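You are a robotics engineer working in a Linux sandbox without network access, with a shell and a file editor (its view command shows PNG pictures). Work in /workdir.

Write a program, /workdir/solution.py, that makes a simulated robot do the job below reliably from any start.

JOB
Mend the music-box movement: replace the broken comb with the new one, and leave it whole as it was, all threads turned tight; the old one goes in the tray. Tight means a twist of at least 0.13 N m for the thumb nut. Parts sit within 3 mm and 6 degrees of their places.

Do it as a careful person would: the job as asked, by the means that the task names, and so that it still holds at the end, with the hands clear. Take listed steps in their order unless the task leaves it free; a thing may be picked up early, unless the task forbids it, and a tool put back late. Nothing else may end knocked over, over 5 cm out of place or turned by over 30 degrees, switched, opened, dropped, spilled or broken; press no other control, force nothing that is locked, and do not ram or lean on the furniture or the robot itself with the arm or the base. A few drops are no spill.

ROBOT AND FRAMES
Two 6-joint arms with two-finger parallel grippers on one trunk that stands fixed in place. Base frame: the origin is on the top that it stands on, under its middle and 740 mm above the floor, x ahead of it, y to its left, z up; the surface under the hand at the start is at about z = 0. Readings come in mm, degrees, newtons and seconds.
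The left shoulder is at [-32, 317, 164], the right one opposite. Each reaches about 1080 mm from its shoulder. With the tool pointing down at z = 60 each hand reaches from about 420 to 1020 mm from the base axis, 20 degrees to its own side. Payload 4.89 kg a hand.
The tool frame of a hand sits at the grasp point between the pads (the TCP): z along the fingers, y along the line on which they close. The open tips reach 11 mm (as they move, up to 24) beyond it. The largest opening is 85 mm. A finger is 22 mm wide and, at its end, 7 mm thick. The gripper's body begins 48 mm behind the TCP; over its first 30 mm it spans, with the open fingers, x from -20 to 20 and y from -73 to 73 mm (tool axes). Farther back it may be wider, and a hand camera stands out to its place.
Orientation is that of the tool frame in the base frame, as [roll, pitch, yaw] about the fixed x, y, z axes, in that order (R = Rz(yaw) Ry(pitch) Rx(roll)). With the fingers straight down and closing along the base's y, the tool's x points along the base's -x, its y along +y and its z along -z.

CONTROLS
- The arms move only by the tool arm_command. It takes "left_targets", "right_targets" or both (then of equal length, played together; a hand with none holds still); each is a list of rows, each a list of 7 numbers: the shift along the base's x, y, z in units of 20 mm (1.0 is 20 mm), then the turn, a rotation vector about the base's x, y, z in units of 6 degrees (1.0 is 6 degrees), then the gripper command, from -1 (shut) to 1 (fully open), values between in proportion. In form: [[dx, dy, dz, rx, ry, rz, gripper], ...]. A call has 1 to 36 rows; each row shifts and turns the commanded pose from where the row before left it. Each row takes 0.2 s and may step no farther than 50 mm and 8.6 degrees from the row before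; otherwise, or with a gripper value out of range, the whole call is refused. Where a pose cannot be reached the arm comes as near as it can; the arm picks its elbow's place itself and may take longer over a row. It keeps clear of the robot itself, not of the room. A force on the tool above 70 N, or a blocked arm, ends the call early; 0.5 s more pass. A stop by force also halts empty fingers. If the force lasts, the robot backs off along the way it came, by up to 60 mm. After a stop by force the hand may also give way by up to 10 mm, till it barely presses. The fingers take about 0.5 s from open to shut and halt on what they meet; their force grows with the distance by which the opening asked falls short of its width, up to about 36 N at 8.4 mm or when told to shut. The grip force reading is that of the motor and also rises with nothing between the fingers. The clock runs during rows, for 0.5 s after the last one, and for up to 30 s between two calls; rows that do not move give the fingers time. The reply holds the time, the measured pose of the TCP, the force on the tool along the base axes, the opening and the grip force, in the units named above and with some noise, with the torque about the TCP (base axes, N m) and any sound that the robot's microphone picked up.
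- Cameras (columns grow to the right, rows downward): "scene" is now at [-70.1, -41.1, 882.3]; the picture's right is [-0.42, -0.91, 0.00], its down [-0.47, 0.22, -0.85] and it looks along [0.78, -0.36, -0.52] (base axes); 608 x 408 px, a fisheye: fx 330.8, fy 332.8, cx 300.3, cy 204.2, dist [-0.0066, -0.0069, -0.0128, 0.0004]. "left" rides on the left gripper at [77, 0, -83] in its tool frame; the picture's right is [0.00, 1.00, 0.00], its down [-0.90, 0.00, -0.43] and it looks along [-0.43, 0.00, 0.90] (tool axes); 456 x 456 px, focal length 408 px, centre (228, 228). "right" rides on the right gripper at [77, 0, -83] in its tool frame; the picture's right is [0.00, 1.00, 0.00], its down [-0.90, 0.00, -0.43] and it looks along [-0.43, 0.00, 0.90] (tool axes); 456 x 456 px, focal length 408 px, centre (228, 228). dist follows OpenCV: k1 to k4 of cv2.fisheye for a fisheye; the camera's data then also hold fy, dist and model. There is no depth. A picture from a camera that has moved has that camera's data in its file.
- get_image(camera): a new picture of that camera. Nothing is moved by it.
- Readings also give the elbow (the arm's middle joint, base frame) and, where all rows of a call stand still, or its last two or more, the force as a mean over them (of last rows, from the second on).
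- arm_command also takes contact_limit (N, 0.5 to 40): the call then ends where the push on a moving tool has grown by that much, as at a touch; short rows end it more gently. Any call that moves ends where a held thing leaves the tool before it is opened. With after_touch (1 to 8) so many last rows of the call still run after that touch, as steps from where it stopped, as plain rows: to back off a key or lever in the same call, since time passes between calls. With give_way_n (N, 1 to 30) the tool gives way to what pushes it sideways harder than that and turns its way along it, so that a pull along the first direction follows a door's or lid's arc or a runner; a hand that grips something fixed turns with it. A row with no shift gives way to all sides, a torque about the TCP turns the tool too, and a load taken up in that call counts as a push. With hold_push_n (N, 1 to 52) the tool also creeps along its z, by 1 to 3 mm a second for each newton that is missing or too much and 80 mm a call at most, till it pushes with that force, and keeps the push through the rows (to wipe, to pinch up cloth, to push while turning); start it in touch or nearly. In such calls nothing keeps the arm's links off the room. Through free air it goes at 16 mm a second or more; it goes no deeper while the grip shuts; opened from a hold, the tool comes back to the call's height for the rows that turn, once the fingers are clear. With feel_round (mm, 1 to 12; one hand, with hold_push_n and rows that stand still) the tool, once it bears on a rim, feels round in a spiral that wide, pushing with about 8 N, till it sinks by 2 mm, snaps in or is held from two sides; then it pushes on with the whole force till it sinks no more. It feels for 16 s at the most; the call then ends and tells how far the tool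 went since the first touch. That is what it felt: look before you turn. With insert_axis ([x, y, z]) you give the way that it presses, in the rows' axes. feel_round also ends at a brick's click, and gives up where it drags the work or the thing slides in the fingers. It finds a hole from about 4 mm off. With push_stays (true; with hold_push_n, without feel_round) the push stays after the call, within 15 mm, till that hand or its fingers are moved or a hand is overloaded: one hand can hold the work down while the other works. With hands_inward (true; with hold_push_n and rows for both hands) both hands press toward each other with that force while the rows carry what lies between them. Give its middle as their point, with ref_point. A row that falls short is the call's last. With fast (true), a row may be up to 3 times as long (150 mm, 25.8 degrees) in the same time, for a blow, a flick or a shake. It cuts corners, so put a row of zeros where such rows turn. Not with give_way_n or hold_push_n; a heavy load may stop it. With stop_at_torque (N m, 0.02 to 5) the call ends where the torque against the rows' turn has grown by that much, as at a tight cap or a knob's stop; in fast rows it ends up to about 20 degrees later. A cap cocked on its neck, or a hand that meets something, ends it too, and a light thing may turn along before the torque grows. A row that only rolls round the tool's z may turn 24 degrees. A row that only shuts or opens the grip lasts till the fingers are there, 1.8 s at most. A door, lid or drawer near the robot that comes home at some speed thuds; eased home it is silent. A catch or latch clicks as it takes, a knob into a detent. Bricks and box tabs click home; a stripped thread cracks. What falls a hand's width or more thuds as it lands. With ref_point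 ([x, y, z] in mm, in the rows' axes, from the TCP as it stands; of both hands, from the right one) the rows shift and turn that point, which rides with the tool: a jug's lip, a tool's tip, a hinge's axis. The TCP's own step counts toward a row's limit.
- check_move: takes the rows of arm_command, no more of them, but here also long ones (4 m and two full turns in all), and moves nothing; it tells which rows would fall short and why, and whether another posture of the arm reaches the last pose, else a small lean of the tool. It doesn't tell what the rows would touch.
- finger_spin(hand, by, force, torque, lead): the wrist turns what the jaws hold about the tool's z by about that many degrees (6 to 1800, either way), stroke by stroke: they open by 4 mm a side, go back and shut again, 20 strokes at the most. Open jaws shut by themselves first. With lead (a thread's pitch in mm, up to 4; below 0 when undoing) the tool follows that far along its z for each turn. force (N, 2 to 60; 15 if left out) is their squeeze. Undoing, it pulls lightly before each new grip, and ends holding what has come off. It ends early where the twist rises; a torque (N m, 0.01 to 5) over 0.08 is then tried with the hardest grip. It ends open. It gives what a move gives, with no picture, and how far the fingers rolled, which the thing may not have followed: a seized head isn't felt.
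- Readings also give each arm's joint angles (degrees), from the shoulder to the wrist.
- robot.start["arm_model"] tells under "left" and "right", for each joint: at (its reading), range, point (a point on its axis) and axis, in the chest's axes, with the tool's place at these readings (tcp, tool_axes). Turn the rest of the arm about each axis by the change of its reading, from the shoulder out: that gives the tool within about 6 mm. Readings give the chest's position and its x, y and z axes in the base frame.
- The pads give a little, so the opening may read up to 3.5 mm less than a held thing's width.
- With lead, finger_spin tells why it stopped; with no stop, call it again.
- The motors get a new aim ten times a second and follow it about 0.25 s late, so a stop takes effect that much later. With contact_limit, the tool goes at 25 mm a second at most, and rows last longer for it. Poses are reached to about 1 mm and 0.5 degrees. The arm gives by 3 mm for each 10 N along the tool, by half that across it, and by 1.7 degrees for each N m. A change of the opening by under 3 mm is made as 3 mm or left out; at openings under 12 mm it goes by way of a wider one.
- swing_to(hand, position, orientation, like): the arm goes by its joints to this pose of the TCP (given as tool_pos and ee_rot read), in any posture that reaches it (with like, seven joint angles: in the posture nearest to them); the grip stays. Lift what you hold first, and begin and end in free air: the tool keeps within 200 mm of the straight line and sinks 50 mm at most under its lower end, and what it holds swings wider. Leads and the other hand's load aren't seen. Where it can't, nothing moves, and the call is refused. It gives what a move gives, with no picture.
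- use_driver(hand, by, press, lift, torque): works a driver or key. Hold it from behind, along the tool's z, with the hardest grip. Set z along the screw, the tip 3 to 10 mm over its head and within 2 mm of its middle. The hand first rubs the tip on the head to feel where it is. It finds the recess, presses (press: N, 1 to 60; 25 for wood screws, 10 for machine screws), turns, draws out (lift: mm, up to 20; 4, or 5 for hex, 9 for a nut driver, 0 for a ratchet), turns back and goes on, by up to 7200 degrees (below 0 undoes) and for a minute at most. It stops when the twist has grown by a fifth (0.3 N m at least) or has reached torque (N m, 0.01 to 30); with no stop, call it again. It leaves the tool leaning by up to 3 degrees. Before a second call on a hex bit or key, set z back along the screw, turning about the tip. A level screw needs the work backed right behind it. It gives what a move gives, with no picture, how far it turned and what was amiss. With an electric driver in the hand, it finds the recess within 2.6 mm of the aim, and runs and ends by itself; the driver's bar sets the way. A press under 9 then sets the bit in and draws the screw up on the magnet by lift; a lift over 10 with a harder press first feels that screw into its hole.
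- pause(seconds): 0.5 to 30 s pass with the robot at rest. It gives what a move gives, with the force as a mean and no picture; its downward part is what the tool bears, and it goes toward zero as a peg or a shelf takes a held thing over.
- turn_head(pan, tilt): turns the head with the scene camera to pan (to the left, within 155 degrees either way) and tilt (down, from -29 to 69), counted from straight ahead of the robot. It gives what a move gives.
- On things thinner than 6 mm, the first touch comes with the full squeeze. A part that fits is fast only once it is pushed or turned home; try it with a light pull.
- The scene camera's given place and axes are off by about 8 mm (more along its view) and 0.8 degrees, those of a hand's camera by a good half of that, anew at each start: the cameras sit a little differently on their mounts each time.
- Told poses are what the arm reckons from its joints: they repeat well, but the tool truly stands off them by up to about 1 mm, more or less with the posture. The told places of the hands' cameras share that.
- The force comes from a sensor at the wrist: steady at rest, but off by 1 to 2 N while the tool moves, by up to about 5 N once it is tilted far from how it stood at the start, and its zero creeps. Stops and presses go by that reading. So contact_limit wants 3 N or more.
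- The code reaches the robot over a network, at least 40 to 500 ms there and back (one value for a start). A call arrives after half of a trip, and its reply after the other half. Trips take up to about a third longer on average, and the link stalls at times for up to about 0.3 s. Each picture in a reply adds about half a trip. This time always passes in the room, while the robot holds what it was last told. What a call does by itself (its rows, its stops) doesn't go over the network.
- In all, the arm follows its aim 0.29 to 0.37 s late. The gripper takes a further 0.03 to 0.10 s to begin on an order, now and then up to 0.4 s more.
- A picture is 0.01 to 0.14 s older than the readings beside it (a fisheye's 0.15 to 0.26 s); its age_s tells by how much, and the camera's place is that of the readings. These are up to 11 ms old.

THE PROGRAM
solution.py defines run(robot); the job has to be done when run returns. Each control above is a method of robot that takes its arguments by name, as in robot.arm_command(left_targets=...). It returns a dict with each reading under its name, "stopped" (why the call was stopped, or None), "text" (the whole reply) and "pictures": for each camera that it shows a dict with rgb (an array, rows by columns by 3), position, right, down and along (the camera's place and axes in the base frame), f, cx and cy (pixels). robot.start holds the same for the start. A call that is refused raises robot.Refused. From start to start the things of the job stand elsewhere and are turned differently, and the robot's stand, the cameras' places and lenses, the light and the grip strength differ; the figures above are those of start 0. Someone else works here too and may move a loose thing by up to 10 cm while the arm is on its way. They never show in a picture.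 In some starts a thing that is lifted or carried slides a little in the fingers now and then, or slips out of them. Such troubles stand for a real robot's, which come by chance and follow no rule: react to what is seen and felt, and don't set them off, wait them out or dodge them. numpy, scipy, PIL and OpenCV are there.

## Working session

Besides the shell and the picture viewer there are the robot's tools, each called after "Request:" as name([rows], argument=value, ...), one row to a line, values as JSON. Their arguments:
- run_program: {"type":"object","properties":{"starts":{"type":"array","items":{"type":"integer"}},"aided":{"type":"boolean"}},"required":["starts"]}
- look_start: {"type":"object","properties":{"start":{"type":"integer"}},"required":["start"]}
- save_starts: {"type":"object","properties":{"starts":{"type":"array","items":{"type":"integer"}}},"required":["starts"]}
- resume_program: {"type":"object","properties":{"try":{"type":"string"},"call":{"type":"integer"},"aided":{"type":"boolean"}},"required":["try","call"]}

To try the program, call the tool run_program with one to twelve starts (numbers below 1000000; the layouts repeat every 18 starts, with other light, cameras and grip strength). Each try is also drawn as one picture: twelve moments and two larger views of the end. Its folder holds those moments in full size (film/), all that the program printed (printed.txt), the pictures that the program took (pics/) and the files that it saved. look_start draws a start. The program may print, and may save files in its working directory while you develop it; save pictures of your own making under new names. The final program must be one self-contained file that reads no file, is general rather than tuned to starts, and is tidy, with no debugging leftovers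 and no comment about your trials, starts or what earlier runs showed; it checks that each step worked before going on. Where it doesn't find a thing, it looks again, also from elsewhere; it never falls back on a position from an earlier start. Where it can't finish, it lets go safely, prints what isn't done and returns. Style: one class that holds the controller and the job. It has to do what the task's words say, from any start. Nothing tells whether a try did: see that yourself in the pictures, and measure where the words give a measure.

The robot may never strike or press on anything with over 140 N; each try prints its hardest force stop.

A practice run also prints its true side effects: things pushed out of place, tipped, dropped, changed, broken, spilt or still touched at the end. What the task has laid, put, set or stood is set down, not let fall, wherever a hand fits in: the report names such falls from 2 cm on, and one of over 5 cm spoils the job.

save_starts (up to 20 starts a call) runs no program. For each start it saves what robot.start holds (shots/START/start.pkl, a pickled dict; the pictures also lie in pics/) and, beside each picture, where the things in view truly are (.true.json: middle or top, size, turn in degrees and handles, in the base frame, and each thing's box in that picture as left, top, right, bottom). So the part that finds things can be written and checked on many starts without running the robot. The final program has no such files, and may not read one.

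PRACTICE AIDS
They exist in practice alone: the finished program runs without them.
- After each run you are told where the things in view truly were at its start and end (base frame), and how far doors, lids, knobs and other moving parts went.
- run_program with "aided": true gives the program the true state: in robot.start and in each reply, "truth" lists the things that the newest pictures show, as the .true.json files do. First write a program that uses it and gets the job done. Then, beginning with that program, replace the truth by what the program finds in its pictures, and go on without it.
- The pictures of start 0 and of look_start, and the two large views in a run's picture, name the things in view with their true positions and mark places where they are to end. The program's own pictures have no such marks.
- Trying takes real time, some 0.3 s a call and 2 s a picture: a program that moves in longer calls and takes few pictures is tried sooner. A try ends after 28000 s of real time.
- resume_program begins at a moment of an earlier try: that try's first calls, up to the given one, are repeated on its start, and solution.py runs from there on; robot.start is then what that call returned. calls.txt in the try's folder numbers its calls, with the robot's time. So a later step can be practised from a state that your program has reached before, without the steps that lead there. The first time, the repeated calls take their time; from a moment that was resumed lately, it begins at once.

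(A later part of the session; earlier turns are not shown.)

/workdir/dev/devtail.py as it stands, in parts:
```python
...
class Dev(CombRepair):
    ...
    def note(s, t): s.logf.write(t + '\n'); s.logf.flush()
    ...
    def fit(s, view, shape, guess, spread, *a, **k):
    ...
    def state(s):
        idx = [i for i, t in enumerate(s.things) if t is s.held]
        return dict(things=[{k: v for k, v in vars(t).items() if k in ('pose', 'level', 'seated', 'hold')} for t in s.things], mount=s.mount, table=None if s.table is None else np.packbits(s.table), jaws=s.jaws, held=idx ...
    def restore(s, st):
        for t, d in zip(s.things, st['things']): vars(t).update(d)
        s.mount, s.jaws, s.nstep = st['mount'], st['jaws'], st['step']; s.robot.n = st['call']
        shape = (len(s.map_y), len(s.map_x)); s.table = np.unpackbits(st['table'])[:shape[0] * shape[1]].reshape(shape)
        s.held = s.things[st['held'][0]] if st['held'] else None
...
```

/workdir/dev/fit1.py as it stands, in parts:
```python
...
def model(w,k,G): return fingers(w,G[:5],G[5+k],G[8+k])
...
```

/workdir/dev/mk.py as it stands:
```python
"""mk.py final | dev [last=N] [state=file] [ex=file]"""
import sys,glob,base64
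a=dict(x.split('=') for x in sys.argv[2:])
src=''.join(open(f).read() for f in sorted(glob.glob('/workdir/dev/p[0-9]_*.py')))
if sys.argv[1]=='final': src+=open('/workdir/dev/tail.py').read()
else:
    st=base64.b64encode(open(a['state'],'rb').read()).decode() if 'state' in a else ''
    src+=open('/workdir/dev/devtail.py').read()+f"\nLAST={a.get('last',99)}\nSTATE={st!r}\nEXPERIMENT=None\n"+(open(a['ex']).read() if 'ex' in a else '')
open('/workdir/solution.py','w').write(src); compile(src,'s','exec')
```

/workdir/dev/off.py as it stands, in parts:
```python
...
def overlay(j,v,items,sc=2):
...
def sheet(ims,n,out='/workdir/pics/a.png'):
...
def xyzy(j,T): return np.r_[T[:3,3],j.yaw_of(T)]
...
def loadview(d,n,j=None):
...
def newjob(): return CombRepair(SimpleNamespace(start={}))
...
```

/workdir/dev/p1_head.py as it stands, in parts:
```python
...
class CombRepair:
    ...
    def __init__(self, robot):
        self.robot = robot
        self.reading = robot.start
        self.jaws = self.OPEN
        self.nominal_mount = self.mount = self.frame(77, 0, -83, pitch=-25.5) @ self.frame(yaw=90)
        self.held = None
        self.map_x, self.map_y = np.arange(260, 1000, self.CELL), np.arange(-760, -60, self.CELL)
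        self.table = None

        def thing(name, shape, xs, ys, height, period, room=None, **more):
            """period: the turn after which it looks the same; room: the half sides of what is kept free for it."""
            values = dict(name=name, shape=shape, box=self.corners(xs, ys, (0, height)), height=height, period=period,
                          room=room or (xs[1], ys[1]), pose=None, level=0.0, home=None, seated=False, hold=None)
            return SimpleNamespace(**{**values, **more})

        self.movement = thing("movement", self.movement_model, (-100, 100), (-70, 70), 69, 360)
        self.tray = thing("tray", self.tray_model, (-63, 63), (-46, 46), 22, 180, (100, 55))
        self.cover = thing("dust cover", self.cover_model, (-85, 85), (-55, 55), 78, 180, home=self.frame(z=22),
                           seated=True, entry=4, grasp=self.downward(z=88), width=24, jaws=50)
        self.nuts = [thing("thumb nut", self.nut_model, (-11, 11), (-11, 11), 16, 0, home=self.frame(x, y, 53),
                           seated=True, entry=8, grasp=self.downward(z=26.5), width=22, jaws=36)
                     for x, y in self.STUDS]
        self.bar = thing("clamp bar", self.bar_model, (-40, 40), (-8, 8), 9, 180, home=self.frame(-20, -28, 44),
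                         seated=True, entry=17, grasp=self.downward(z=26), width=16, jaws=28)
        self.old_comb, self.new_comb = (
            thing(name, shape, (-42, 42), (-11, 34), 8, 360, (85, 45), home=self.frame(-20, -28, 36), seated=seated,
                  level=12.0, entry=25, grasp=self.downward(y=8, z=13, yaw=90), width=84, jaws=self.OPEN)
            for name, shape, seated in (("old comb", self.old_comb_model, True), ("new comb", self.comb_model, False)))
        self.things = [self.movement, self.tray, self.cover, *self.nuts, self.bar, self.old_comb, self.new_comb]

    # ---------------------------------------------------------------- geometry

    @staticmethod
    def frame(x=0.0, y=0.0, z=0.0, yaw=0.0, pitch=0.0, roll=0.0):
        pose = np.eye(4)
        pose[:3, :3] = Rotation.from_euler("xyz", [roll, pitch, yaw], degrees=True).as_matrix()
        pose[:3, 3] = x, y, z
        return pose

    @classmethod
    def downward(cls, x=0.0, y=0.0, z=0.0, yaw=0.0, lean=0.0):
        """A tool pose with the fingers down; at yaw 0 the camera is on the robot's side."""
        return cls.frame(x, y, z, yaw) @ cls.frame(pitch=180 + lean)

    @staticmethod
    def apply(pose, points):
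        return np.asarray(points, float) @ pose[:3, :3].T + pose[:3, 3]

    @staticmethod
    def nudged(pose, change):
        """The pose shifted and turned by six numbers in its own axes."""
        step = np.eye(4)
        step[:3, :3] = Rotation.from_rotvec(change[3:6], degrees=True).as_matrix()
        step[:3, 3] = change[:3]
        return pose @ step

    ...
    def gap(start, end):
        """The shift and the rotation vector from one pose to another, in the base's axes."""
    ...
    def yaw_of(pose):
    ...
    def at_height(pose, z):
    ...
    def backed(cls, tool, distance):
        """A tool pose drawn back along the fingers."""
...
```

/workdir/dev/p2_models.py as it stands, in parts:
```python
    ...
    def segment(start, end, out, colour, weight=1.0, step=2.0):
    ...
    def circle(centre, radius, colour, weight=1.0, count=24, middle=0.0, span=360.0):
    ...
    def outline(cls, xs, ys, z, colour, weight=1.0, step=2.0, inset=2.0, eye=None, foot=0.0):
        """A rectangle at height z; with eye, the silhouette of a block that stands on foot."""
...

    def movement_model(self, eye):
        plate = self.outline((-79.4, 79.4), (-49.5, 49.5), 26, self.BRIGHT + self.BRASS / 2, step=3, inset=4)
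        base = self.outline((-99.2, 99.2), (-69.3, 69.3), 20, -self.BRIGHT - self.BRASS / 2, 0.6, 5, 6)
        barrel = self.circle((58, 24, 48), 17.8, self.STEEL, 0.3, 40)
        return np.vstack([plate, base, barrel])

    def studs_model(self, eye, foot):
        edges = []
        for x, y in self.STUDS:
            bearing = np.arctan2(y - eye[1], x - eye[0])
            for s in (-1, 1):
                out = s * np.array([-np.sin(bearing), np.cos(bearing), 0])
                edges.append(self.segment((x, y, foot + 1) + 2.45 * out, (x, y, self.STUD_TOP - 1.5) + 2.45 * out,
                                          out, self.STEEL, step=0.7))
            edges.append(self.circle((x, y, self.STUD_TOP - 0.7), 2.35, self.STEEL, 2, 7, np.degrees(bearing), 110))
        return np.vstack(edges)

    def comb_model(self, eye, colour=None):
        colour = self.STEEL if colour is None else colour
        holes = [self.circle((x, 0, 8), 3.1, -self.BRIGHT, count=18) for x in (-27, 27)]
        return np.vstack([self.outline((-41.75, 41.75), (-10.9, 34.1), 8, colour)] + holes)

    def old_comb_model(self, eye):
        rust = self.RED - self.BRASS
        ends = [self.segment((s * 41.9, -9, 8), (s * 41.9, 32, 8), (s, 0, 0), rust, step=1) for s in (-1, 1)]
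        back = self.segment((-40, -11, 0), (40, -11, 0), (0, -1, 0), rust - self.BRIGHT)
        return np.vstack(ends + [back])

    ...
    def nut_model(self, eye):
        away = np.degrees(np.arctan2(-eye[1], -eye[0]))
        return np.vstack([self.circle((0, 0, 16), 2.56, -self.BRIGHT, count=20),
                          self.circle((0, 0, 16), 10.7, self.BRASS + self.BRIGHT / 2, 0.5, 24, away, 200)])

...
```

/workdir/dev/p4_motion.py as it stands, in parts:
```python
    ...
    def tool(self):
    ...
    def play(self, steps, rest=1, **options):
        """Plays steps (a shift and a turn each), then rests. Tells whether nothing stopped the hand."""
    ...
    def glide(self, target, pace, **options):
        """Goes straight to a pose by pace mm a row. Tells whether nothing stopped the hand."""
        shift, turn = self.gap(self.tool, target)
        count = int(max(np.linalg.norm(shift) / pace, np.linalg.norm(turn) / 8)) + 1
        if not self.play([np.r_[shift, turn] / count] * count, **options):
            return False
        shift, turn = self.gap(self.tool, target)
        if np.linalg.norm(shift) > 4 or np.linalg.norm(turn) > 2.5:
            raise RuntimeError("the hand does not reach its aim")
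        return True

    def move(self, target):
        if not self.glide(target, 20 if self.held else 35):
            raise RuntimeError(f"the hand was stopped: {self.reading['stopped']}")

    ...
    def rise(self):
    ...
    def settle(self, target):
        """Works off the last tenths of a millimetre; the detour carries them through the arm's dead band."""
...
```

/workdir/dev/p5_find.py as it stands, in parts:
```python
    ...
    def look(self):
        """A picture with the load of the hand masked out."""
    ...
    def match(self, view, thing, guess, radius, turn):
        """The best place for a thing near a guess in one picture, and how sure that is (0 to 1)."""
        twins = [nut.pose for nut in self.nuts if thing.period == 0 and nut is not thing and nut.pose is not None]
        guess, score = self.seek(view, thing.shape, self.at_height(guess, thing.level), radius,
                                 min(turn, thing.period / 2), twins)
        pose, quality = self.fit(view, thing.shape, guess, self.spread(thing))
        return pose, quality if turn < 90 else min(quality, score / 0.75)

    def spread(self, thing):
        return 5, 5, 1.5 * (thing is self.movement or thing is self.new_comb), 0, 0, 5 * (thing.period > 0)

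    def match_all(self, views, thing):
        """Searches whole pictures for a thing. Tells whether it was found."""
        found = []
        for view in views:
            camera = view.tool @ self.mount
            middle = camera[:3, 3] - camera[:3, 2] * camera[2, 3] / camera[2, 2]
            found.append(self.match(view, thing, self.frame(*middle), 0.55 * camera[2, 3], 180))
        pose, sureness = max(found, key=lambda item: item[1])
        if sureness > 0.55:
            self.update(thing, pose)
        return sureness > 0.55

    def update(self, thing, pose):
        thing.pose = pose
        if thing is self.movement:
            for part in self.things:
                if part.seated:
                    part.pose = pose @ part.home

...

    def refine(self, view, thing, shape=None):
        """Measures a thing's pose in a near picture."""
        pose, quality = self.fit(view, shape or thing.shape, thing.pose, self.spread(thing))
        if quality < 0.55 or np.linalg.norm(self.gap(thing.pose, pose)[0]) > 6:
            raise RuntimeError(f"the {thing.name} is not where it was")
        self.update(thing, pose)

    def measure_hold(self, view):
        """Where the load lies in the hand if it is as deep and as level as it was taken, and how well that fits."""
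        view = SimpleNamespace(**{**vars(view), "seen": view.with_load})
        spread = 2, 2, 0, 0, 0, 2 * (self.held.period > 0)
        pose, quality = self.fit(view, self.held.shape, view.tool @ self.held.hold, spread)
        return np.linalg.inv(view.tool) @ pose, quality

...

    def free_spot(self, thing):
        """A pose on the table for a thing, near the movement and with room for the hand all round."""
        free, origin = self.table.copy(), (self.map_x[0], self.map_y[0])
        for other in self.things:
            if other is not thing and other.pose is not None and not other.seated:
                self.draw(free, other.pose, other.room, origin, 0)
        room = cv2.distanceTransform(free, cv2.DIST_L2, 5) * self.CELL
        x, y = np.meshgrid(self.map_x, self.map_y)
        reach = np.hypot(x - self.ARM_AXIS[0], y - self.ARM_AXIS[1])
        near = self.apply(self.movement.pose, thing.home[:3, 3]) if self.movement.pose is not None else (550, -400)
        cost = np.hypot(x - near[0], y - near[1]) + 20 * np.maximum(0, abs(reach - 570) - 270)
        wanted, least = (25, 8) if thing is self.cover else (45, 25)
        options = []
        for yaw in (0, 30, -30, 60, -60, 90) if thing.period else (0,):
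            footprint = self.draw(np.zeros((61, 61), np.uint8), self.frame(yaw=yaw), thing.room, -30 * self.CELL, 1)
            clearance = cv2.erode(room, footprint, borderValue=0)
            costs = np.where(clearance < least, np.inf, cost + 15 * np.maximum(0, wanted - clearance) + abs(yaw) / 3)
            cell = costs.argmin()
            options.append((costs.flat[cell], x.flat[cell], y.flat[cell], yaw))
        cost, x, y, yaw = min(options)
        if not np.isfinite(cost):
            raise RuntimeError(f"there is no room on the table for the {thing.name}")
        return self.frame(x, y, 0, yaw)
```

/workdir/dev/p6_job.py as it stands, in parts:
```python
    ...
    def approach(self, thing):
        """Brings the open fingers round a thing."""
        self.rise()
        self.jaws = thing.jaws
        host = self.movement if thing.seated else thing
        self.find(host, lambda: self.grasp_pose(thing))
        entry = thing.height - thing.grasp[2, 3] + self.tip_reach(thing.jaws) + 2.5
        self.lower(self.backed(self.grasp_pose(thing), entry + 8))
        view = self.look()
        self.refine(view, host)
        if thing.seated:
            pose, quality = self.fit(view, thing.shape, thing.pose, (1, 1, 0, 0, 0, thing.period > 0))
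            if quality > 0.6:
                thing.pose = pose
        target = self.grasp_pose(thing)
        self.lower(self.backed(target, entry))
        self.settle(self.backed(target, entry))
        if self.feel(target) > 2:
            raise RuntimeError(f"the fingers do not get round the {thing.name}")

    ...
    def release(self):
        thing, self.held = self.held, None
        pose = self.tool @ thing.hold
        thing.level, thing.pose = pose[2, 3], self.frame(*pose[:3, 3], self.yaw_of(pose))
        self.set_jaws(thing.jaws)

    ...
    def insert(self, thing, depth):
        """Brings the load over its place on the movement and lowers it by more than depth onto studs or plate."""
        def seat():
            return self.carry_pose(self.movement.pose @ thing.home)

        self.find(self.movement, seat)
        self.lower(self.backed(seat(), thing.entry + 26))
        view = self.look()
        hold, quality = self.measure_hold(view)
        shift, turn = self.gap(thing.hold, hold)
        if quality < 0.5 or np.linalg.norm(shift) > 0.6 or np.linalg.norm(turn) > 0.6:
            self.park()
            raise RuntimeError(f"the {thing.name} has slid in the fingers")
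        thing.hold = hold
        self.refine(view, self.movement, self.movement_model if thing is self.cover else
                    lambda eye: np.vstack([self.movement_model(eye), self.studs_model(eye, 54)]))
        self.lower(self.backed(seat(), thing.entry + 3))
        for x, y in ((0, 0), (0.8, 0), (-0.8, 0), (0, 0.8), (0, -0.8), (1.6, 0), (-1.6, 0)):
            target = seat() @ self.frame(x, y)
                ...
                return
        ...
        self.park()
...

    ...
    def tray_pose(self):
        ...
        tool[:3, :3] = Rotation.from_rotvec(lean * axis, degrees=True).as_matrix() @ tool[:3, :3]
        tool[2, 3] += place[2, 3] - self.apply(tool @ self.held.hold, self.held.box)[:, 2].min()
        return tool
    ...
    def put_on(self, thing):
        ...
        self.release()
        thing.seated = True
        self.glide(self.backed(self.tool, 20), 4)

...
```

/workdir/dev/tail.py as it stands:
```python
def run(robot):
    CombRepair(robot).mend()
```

View /workdir/pics/a.png

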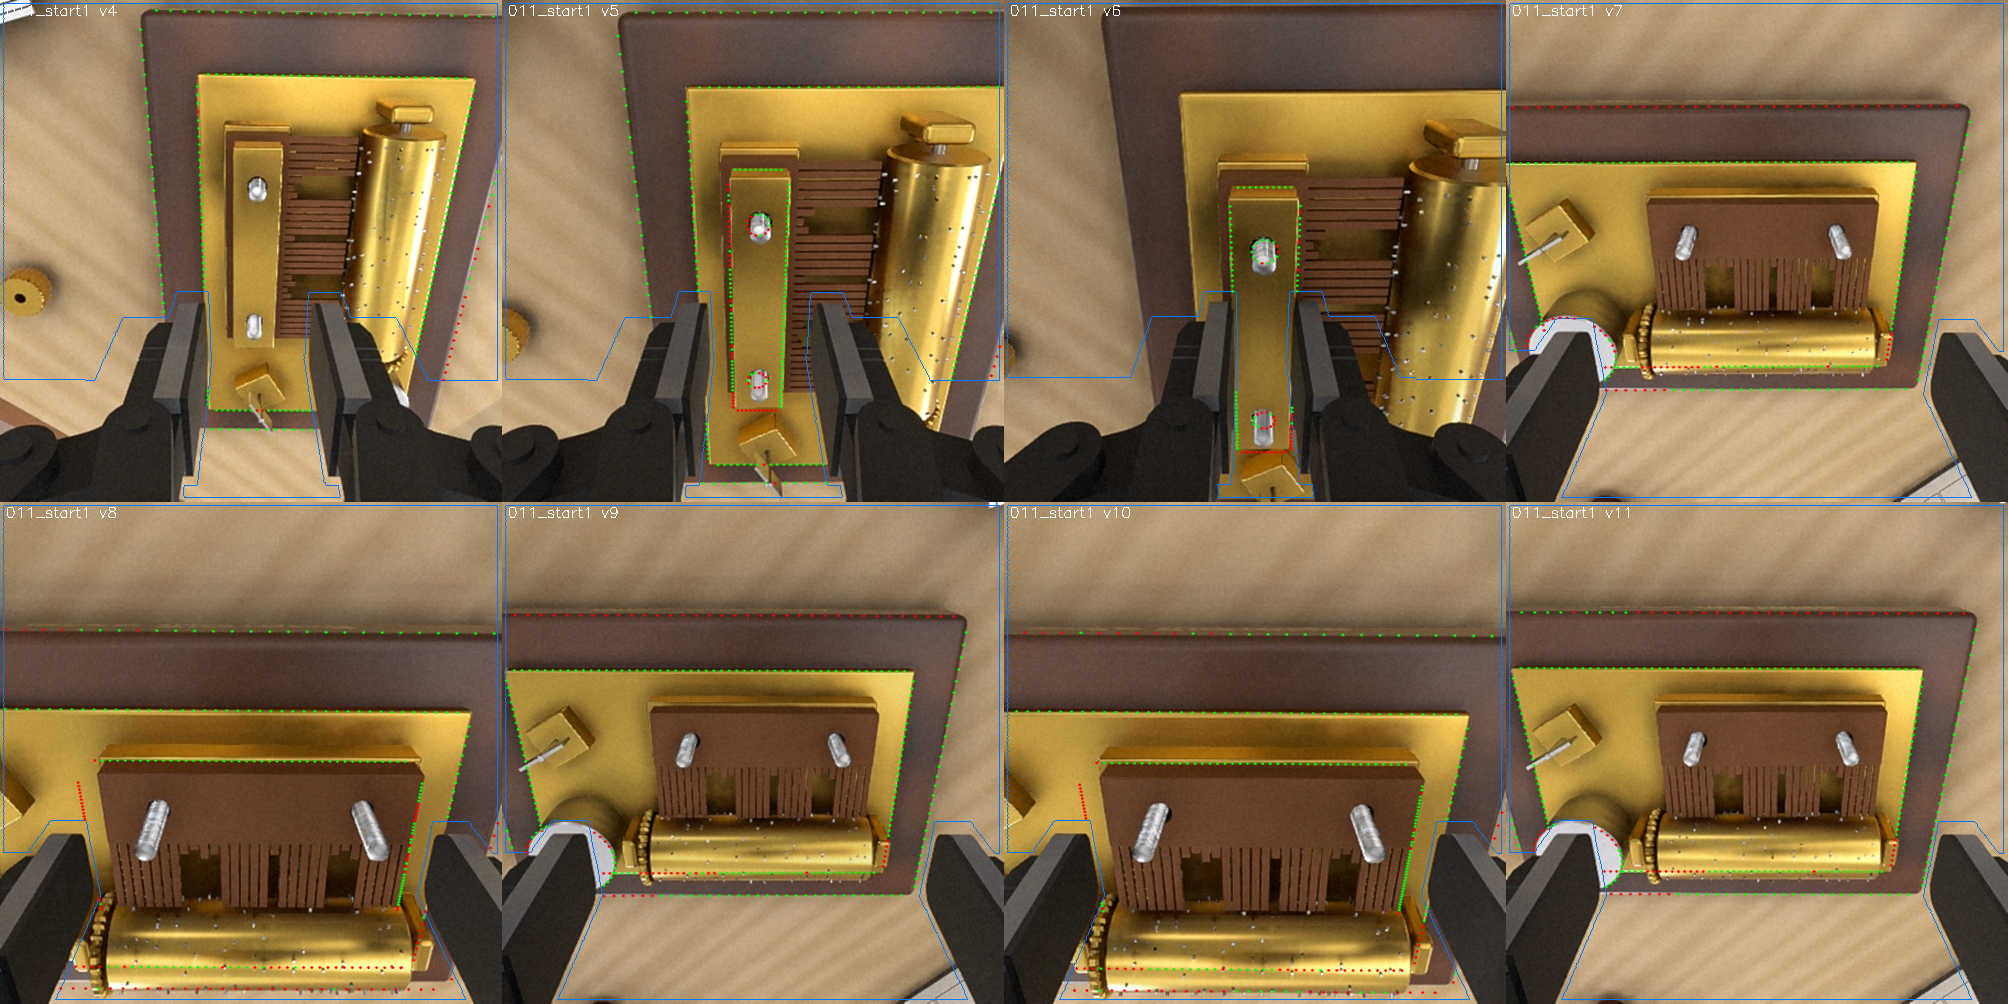

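```bash
cd /workdir/dev; python3 - <<'E'
s=open('p2_models.py').read()
i=s.index('    def movement_model'); k=s.index('    def studs_model')
s=s[:i]+'''    @staticmethod
    def unhidden(model, eye):
        """The rows of a model in the movement's frame that the cylinder and the spring barrel do not hide."""
        points = model[:, :3]
        x, y, _ = (points + (eye - points) * ((48 - points[:, 2]) / (eye[2] - points[:, 2]))[:, None]).T
        return model[~((abs(x + 20) < 48) & (abs(y - 20) < 19) | (np.hypot(x - 58, y - 24) < 20))]

    def plate_model(self, eye):
        return self.unhidden(self.outline((-79.4, 79.4), (-49.5, 49.5), 26, self.BRIGHT + self.BRASS / 2, 1, 3, 4), eye)

    def movement_model(self, eye):
        base = self.outline((-99.2, 99.2), (-69.3, 69.3), 20, -self.BRIGHT - self.BRASS / 2, 0.3, 5, 6, eye, 3)
        barrel = self.circle((58, 24, 48), 17.8, self.STEEL, 0.3, 40)
        return np.vstack([self.plate_model(eye), self.unhidden(base, eye), barrel])

'''+s[k:]
s=s.replace('''                          self.circle((0, 0, 16), 10.7, self.BRASS + self.BRIGHT / 2, 0.5, 24, away, 200)])''','''                          self.circle((0, 0, 16), 10.7, self.BRASS + self.BRIGHT / 2, 0.3, 24, away, 200)])''')
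open('p2_models.py','w').write(s)

s=open('p1_head.py').read()
s=s.replace('''        self.table = None
''','''        self.table = None
        self.table_z = 0.0
''')
open('p1_head.py','w').write(s)

s=open('p5_find.py').read()
s=s.replace("self.at_height(guess, thing.level), radius,","self.at_height(guess, self.table_z + thing.level), radius,")
i=s.index('    def spread'); k=s.index('    def match_all')
s=s[:i]+'''    def spread(self, thing):
        """How far a loose thing's pose may be off; the height is measured only on those with sharp, distant edges."""
        measurable = any(thing is other for other in (self.movement, self.new_comb, self.bar))
        return 5, 5, 0.5 * measurable, 0, 0, 5 * (thing.period > 0)

'''+s[k:]
s=s.replace('''        if thing is self.movement:
            for part''','''        if thing is self.movement:
            self.table_z = pose[2, 3]
            for part''')
i=s.index('    def refine'); k=s.index('    def measure_hold')
s=s[:i]+'''    def refine(self, view, thing):
        """Measures a thing's pose in a near picture; the movement's by its plate and the studs that are bare."""
        shape, spread = thing.shape, self.spread(thing)
        if thing is self.movement:
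            bare = [stud for stud, nut in zip(self.STUDS, self.nuts) if not nut.seated and self.held is not self.cover]
            foot = 53 if self.bar.seated else 44
            spread = 5, 5, 0, 0, 0, 5

            def shape(eye):
                return np.vstack([self.plate_model(eye), *(self.stud_model(eye, *stud, foot) for stud in bare)])

        pose, quality = self.fit(view, shape, thing.pose, spread)
        if quality < 0.5 or np.linalg.norm(self.gap(thing.pose, pose)[0]) > 5:
            raise RuntimeError(f"the {thing.name} is not where it was")
        self.update(thing, pose)

'''+s[k:]
s=s.replace("spread = 2, 2, 0, 0, 0, 2 * (self.held.period > 0)","spread = 2, 2, 0, 0, 0, 2 * (self.held.period > 0)")
open('p5_find.py','w').write(s)

s=open('p2_models.py').read()
i=s.index('    def studs_model'); k=s.index('    def comb_model')
s=s[:i]+'''    def stud_model(self, eye, x, y, foot):
        bearing = np.arctan2(y - eye[1], x - eye[0])
        edges = [self.circle((x, y, self.STUD_TOP - 0.7), 2.35, self.STEEL, 1.5, 7, np.degrees(bearing), 110)]
        for s in (-1, 1):
            out = s * np.array([-np.sin(bearing), np.cos(bearing), 0])
            edges.append(self.segment((x, y, foot + 2) + 2.45 * out, (x, y, self.STUD_TOP - 1.5) + 2.45 * out,
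                                      out, self.STEEL, step=0.9))
        return np.vstack(edges)

'''+s[k:]
s=s.replace('''    def comb_model(self, eye, colour=None):
        colour = self.STEEL if colour is None else colour
''','''    def comb_model(self, eye):
''').replace("(-10.9, 34.1), 8, colour)]","(-10.9, 34.1), 8, self.STEEL)]")
open('p2_models.py','w').write(s)

s=open('p4_motion.py').read()
i=s.index('        shift, turn = self.gap(self.tool, target)\n        count'); k=s.index('    def move(')
s=s[:i]+'''        shift, turn = self.gap(self.tool, target)
        for _ in range(2):
            count = int(max(np.linalg.norm(shift) / pace, np.linalg.norm(turn) / 8)) + 1
            if not self.play([np.r_[shift, turn] / count] * count, **options):
                return False
            shift, turn = self.gap(self.tool, target)
            if np.linalg.norm(shift) < 4 and np.linalg.norm(turn) < 2.5:
                return True
        raise RuntimeError("the hand does not reach its aim")

'''+s[k:]
open('p4_motion.py','w').write(s)

s=open('p6_job.py').read()
s=s.replace('''        self.refine(view, self.movement, self.movement_model if thing is self.cover else
                    lambda eye: np.vstack([self.movement_model(eye), self.studs_model(eye, 54)]))
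''','''        self.refine(view, self.movement)
''')
s=s.replace("thing.level, thing.pose = pose[2, 3], self.frame(*pose[:3, 3], self.yaw_of(pose))","thing.level, thing.pose = 0.0, self.frame(*pose[:2, 3], self.table_z, self.yaw_of(pose))")
s=s.replace('''        thing.seated = True
        self.glide''','''        thing.seated, thing.pose = True, self.movement.pose @ thing.home
        self.glide''')
s=s.replace('''        tool[2, 3] += place''','''        tool[:2, 3] += 0.3 * lean * outward / np.linalg.norm(outward)
        tool[2, 3] += place''')
s=s.replace('''        self.settle(self.backed(target, entry))
''','''        if thing.jaws - thing.width < 4:
            self.settle(self.backed(target, entry))
''')
open('p6_job.py','w').write(s)
s=open('p5_find.py').read()
s=s.replace("return self.frame(x, y, 0, yaw)","return self.frame(x, y, self.table_z, yaw)")
open('p5_find.py','w').write(s)

s=open('devtail.py').read()
s=s.replace('''    def free_spot(s''','''    def release(s):
        s.note('  (release)'); v = s.look(); s.measure_hold(v); super().release()
    def after(s, t):
        s.note('  (after)'); s.rise(); v = s.look(); s.fit(v, t.shape, t.pose, (2, 2, 0, 0, 0, 2 * (t.period > 0)))
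    def put_on(s, t): super().put_on(t); s.after(t)
    def discard(s, t): super().discard(t); s.after(t)
    def screw_on(s, t): super().screw_on(t); t.pose = s.movement.pose @ t.home; s.after(t)
    def free_spot(s''').replace("mount=s.mount, table=","mount=s.mount, table_z=s.table_z, table=").replace("s.robot.n = st['call']","s.robot.n = st['call']; s.table_z = st.get('table_z', 0.)")
open('devtail.py','w').write(s)
E
cat > t7.py <<'E'
from off import *
ims=[]
for n,g in ((7,(581.27,-421.4,0,-48.46)),(8,None),(9,(581.27,-421.4,0,-48.46)),(10,None)):
    if g: j=newjob(); j.table_z=.4
    j,v=loadview('011_start1',n,j)
    for t in (*j.nuts,j.bar,j.cover): t.seated=False
    if g: p,q=j.match(v,j.movement,j.frame(*g),25,12); j.update(j.movement,p); print(xyzy(j,p),q)
    else:
        j.refine(v,j.movement); p=j.movement.pose; c,q=j.fit(v,j.old_comb.shape,j.old_comb.pose,(1,1,0,0,0,1)); print(xyzy(j,p),xyzy(j,np.linalg.inv(p)@c),q)
        ims.append(overlay(j,v,[(j.plate_model,p),(j.old_comb.shape,c)]+[((lambda e,s=s:j.stud_model(e,*s,44)),p) for s in j.STUDS],2))
sheet(ims,2)
E
python3 t7.py
```

```text
[ 581.13 -420.97    0.34  -48.46] 0.7205240174672489
[ 581.18 -420.77    0.34  -48.34] [-19.99 -28.41  36.    -0.24] 0.7421875
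[ 581.84 -421.71    0.23  -48.38] 0.7510917030567685
[ 582.17 -421.42    0.23  -48.12] [-20.79 -28.38  36.    -0.47] 0.7421875
```

View /workdir/pics/a.png

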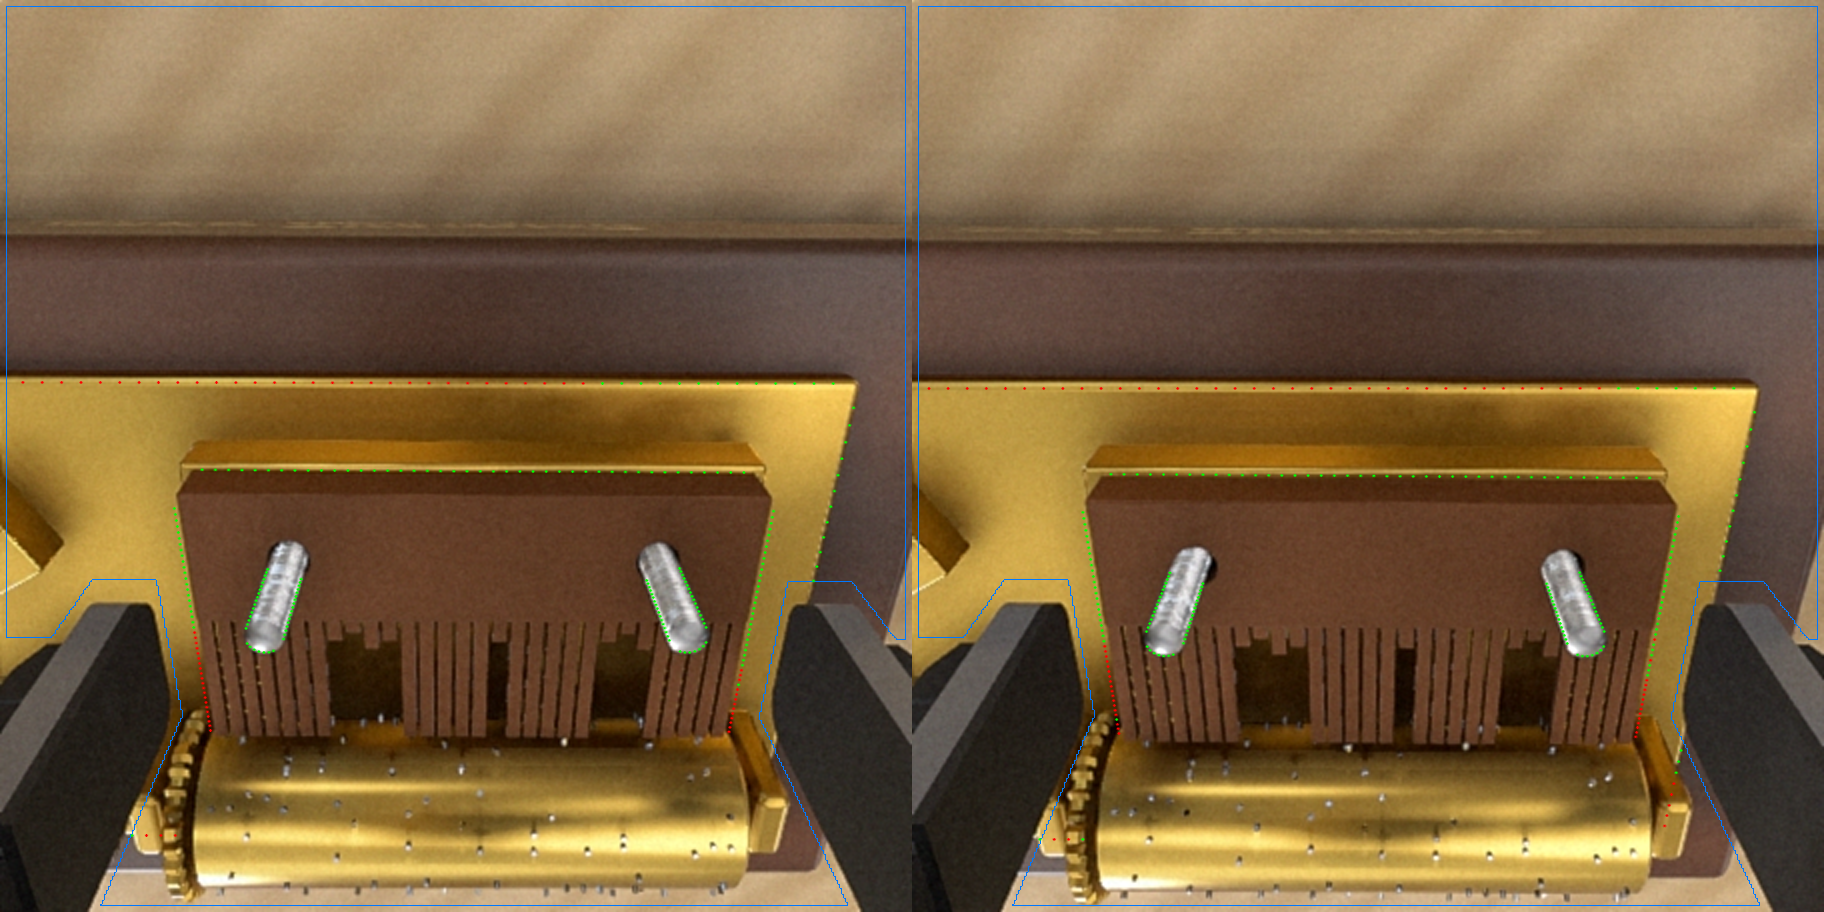

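```bash
cd /workdir/dev; python3 - <<'E'
s=open('p2_models.py').read()
s=s.replace('''        return self.unhidden(self.outline((-79.4, 79.4), (-49.5, 49.5), 26, self.BRIGHT + self.BRASS / 2, 1, 3, 4), eye)
''','''        colour = self.BRIGHT + self.BRASS / 2
        return self.unhidden(self.outline((-79.4, 79.4), (-49.5, 49.5), 26, colour, 1, 3, 4, eye, 23.5), eye)
''')
s=s.replace("self.segment((s * 41.9, -9, 8), (s * 41.9, 32, 8), (s, 0, 0), rust, step=1)","self.segment((s * 41.9, -9, 8), (s * 41.9, 12, 8), (s, 0, 0), rust, step=0.6)")
open('p2_models.py','w').write(s)
E
python3 t7.py; python3 mk.py dev
```

```text
[ 581.63 -420.54    0.31  -48.47] 0.6327433628318584
[ 581.38 -420.72    0.31  -48.52] [-20.01 -28.64  36.    -0.06] 1.0
[ 582.33 -421.27    0.22  -48.39] 0.6403508771929824
[ 582.24 -421.5     0.22  -48.41] [-20.77 -28.48  36.    -0.15] 0.9913793103448276
```

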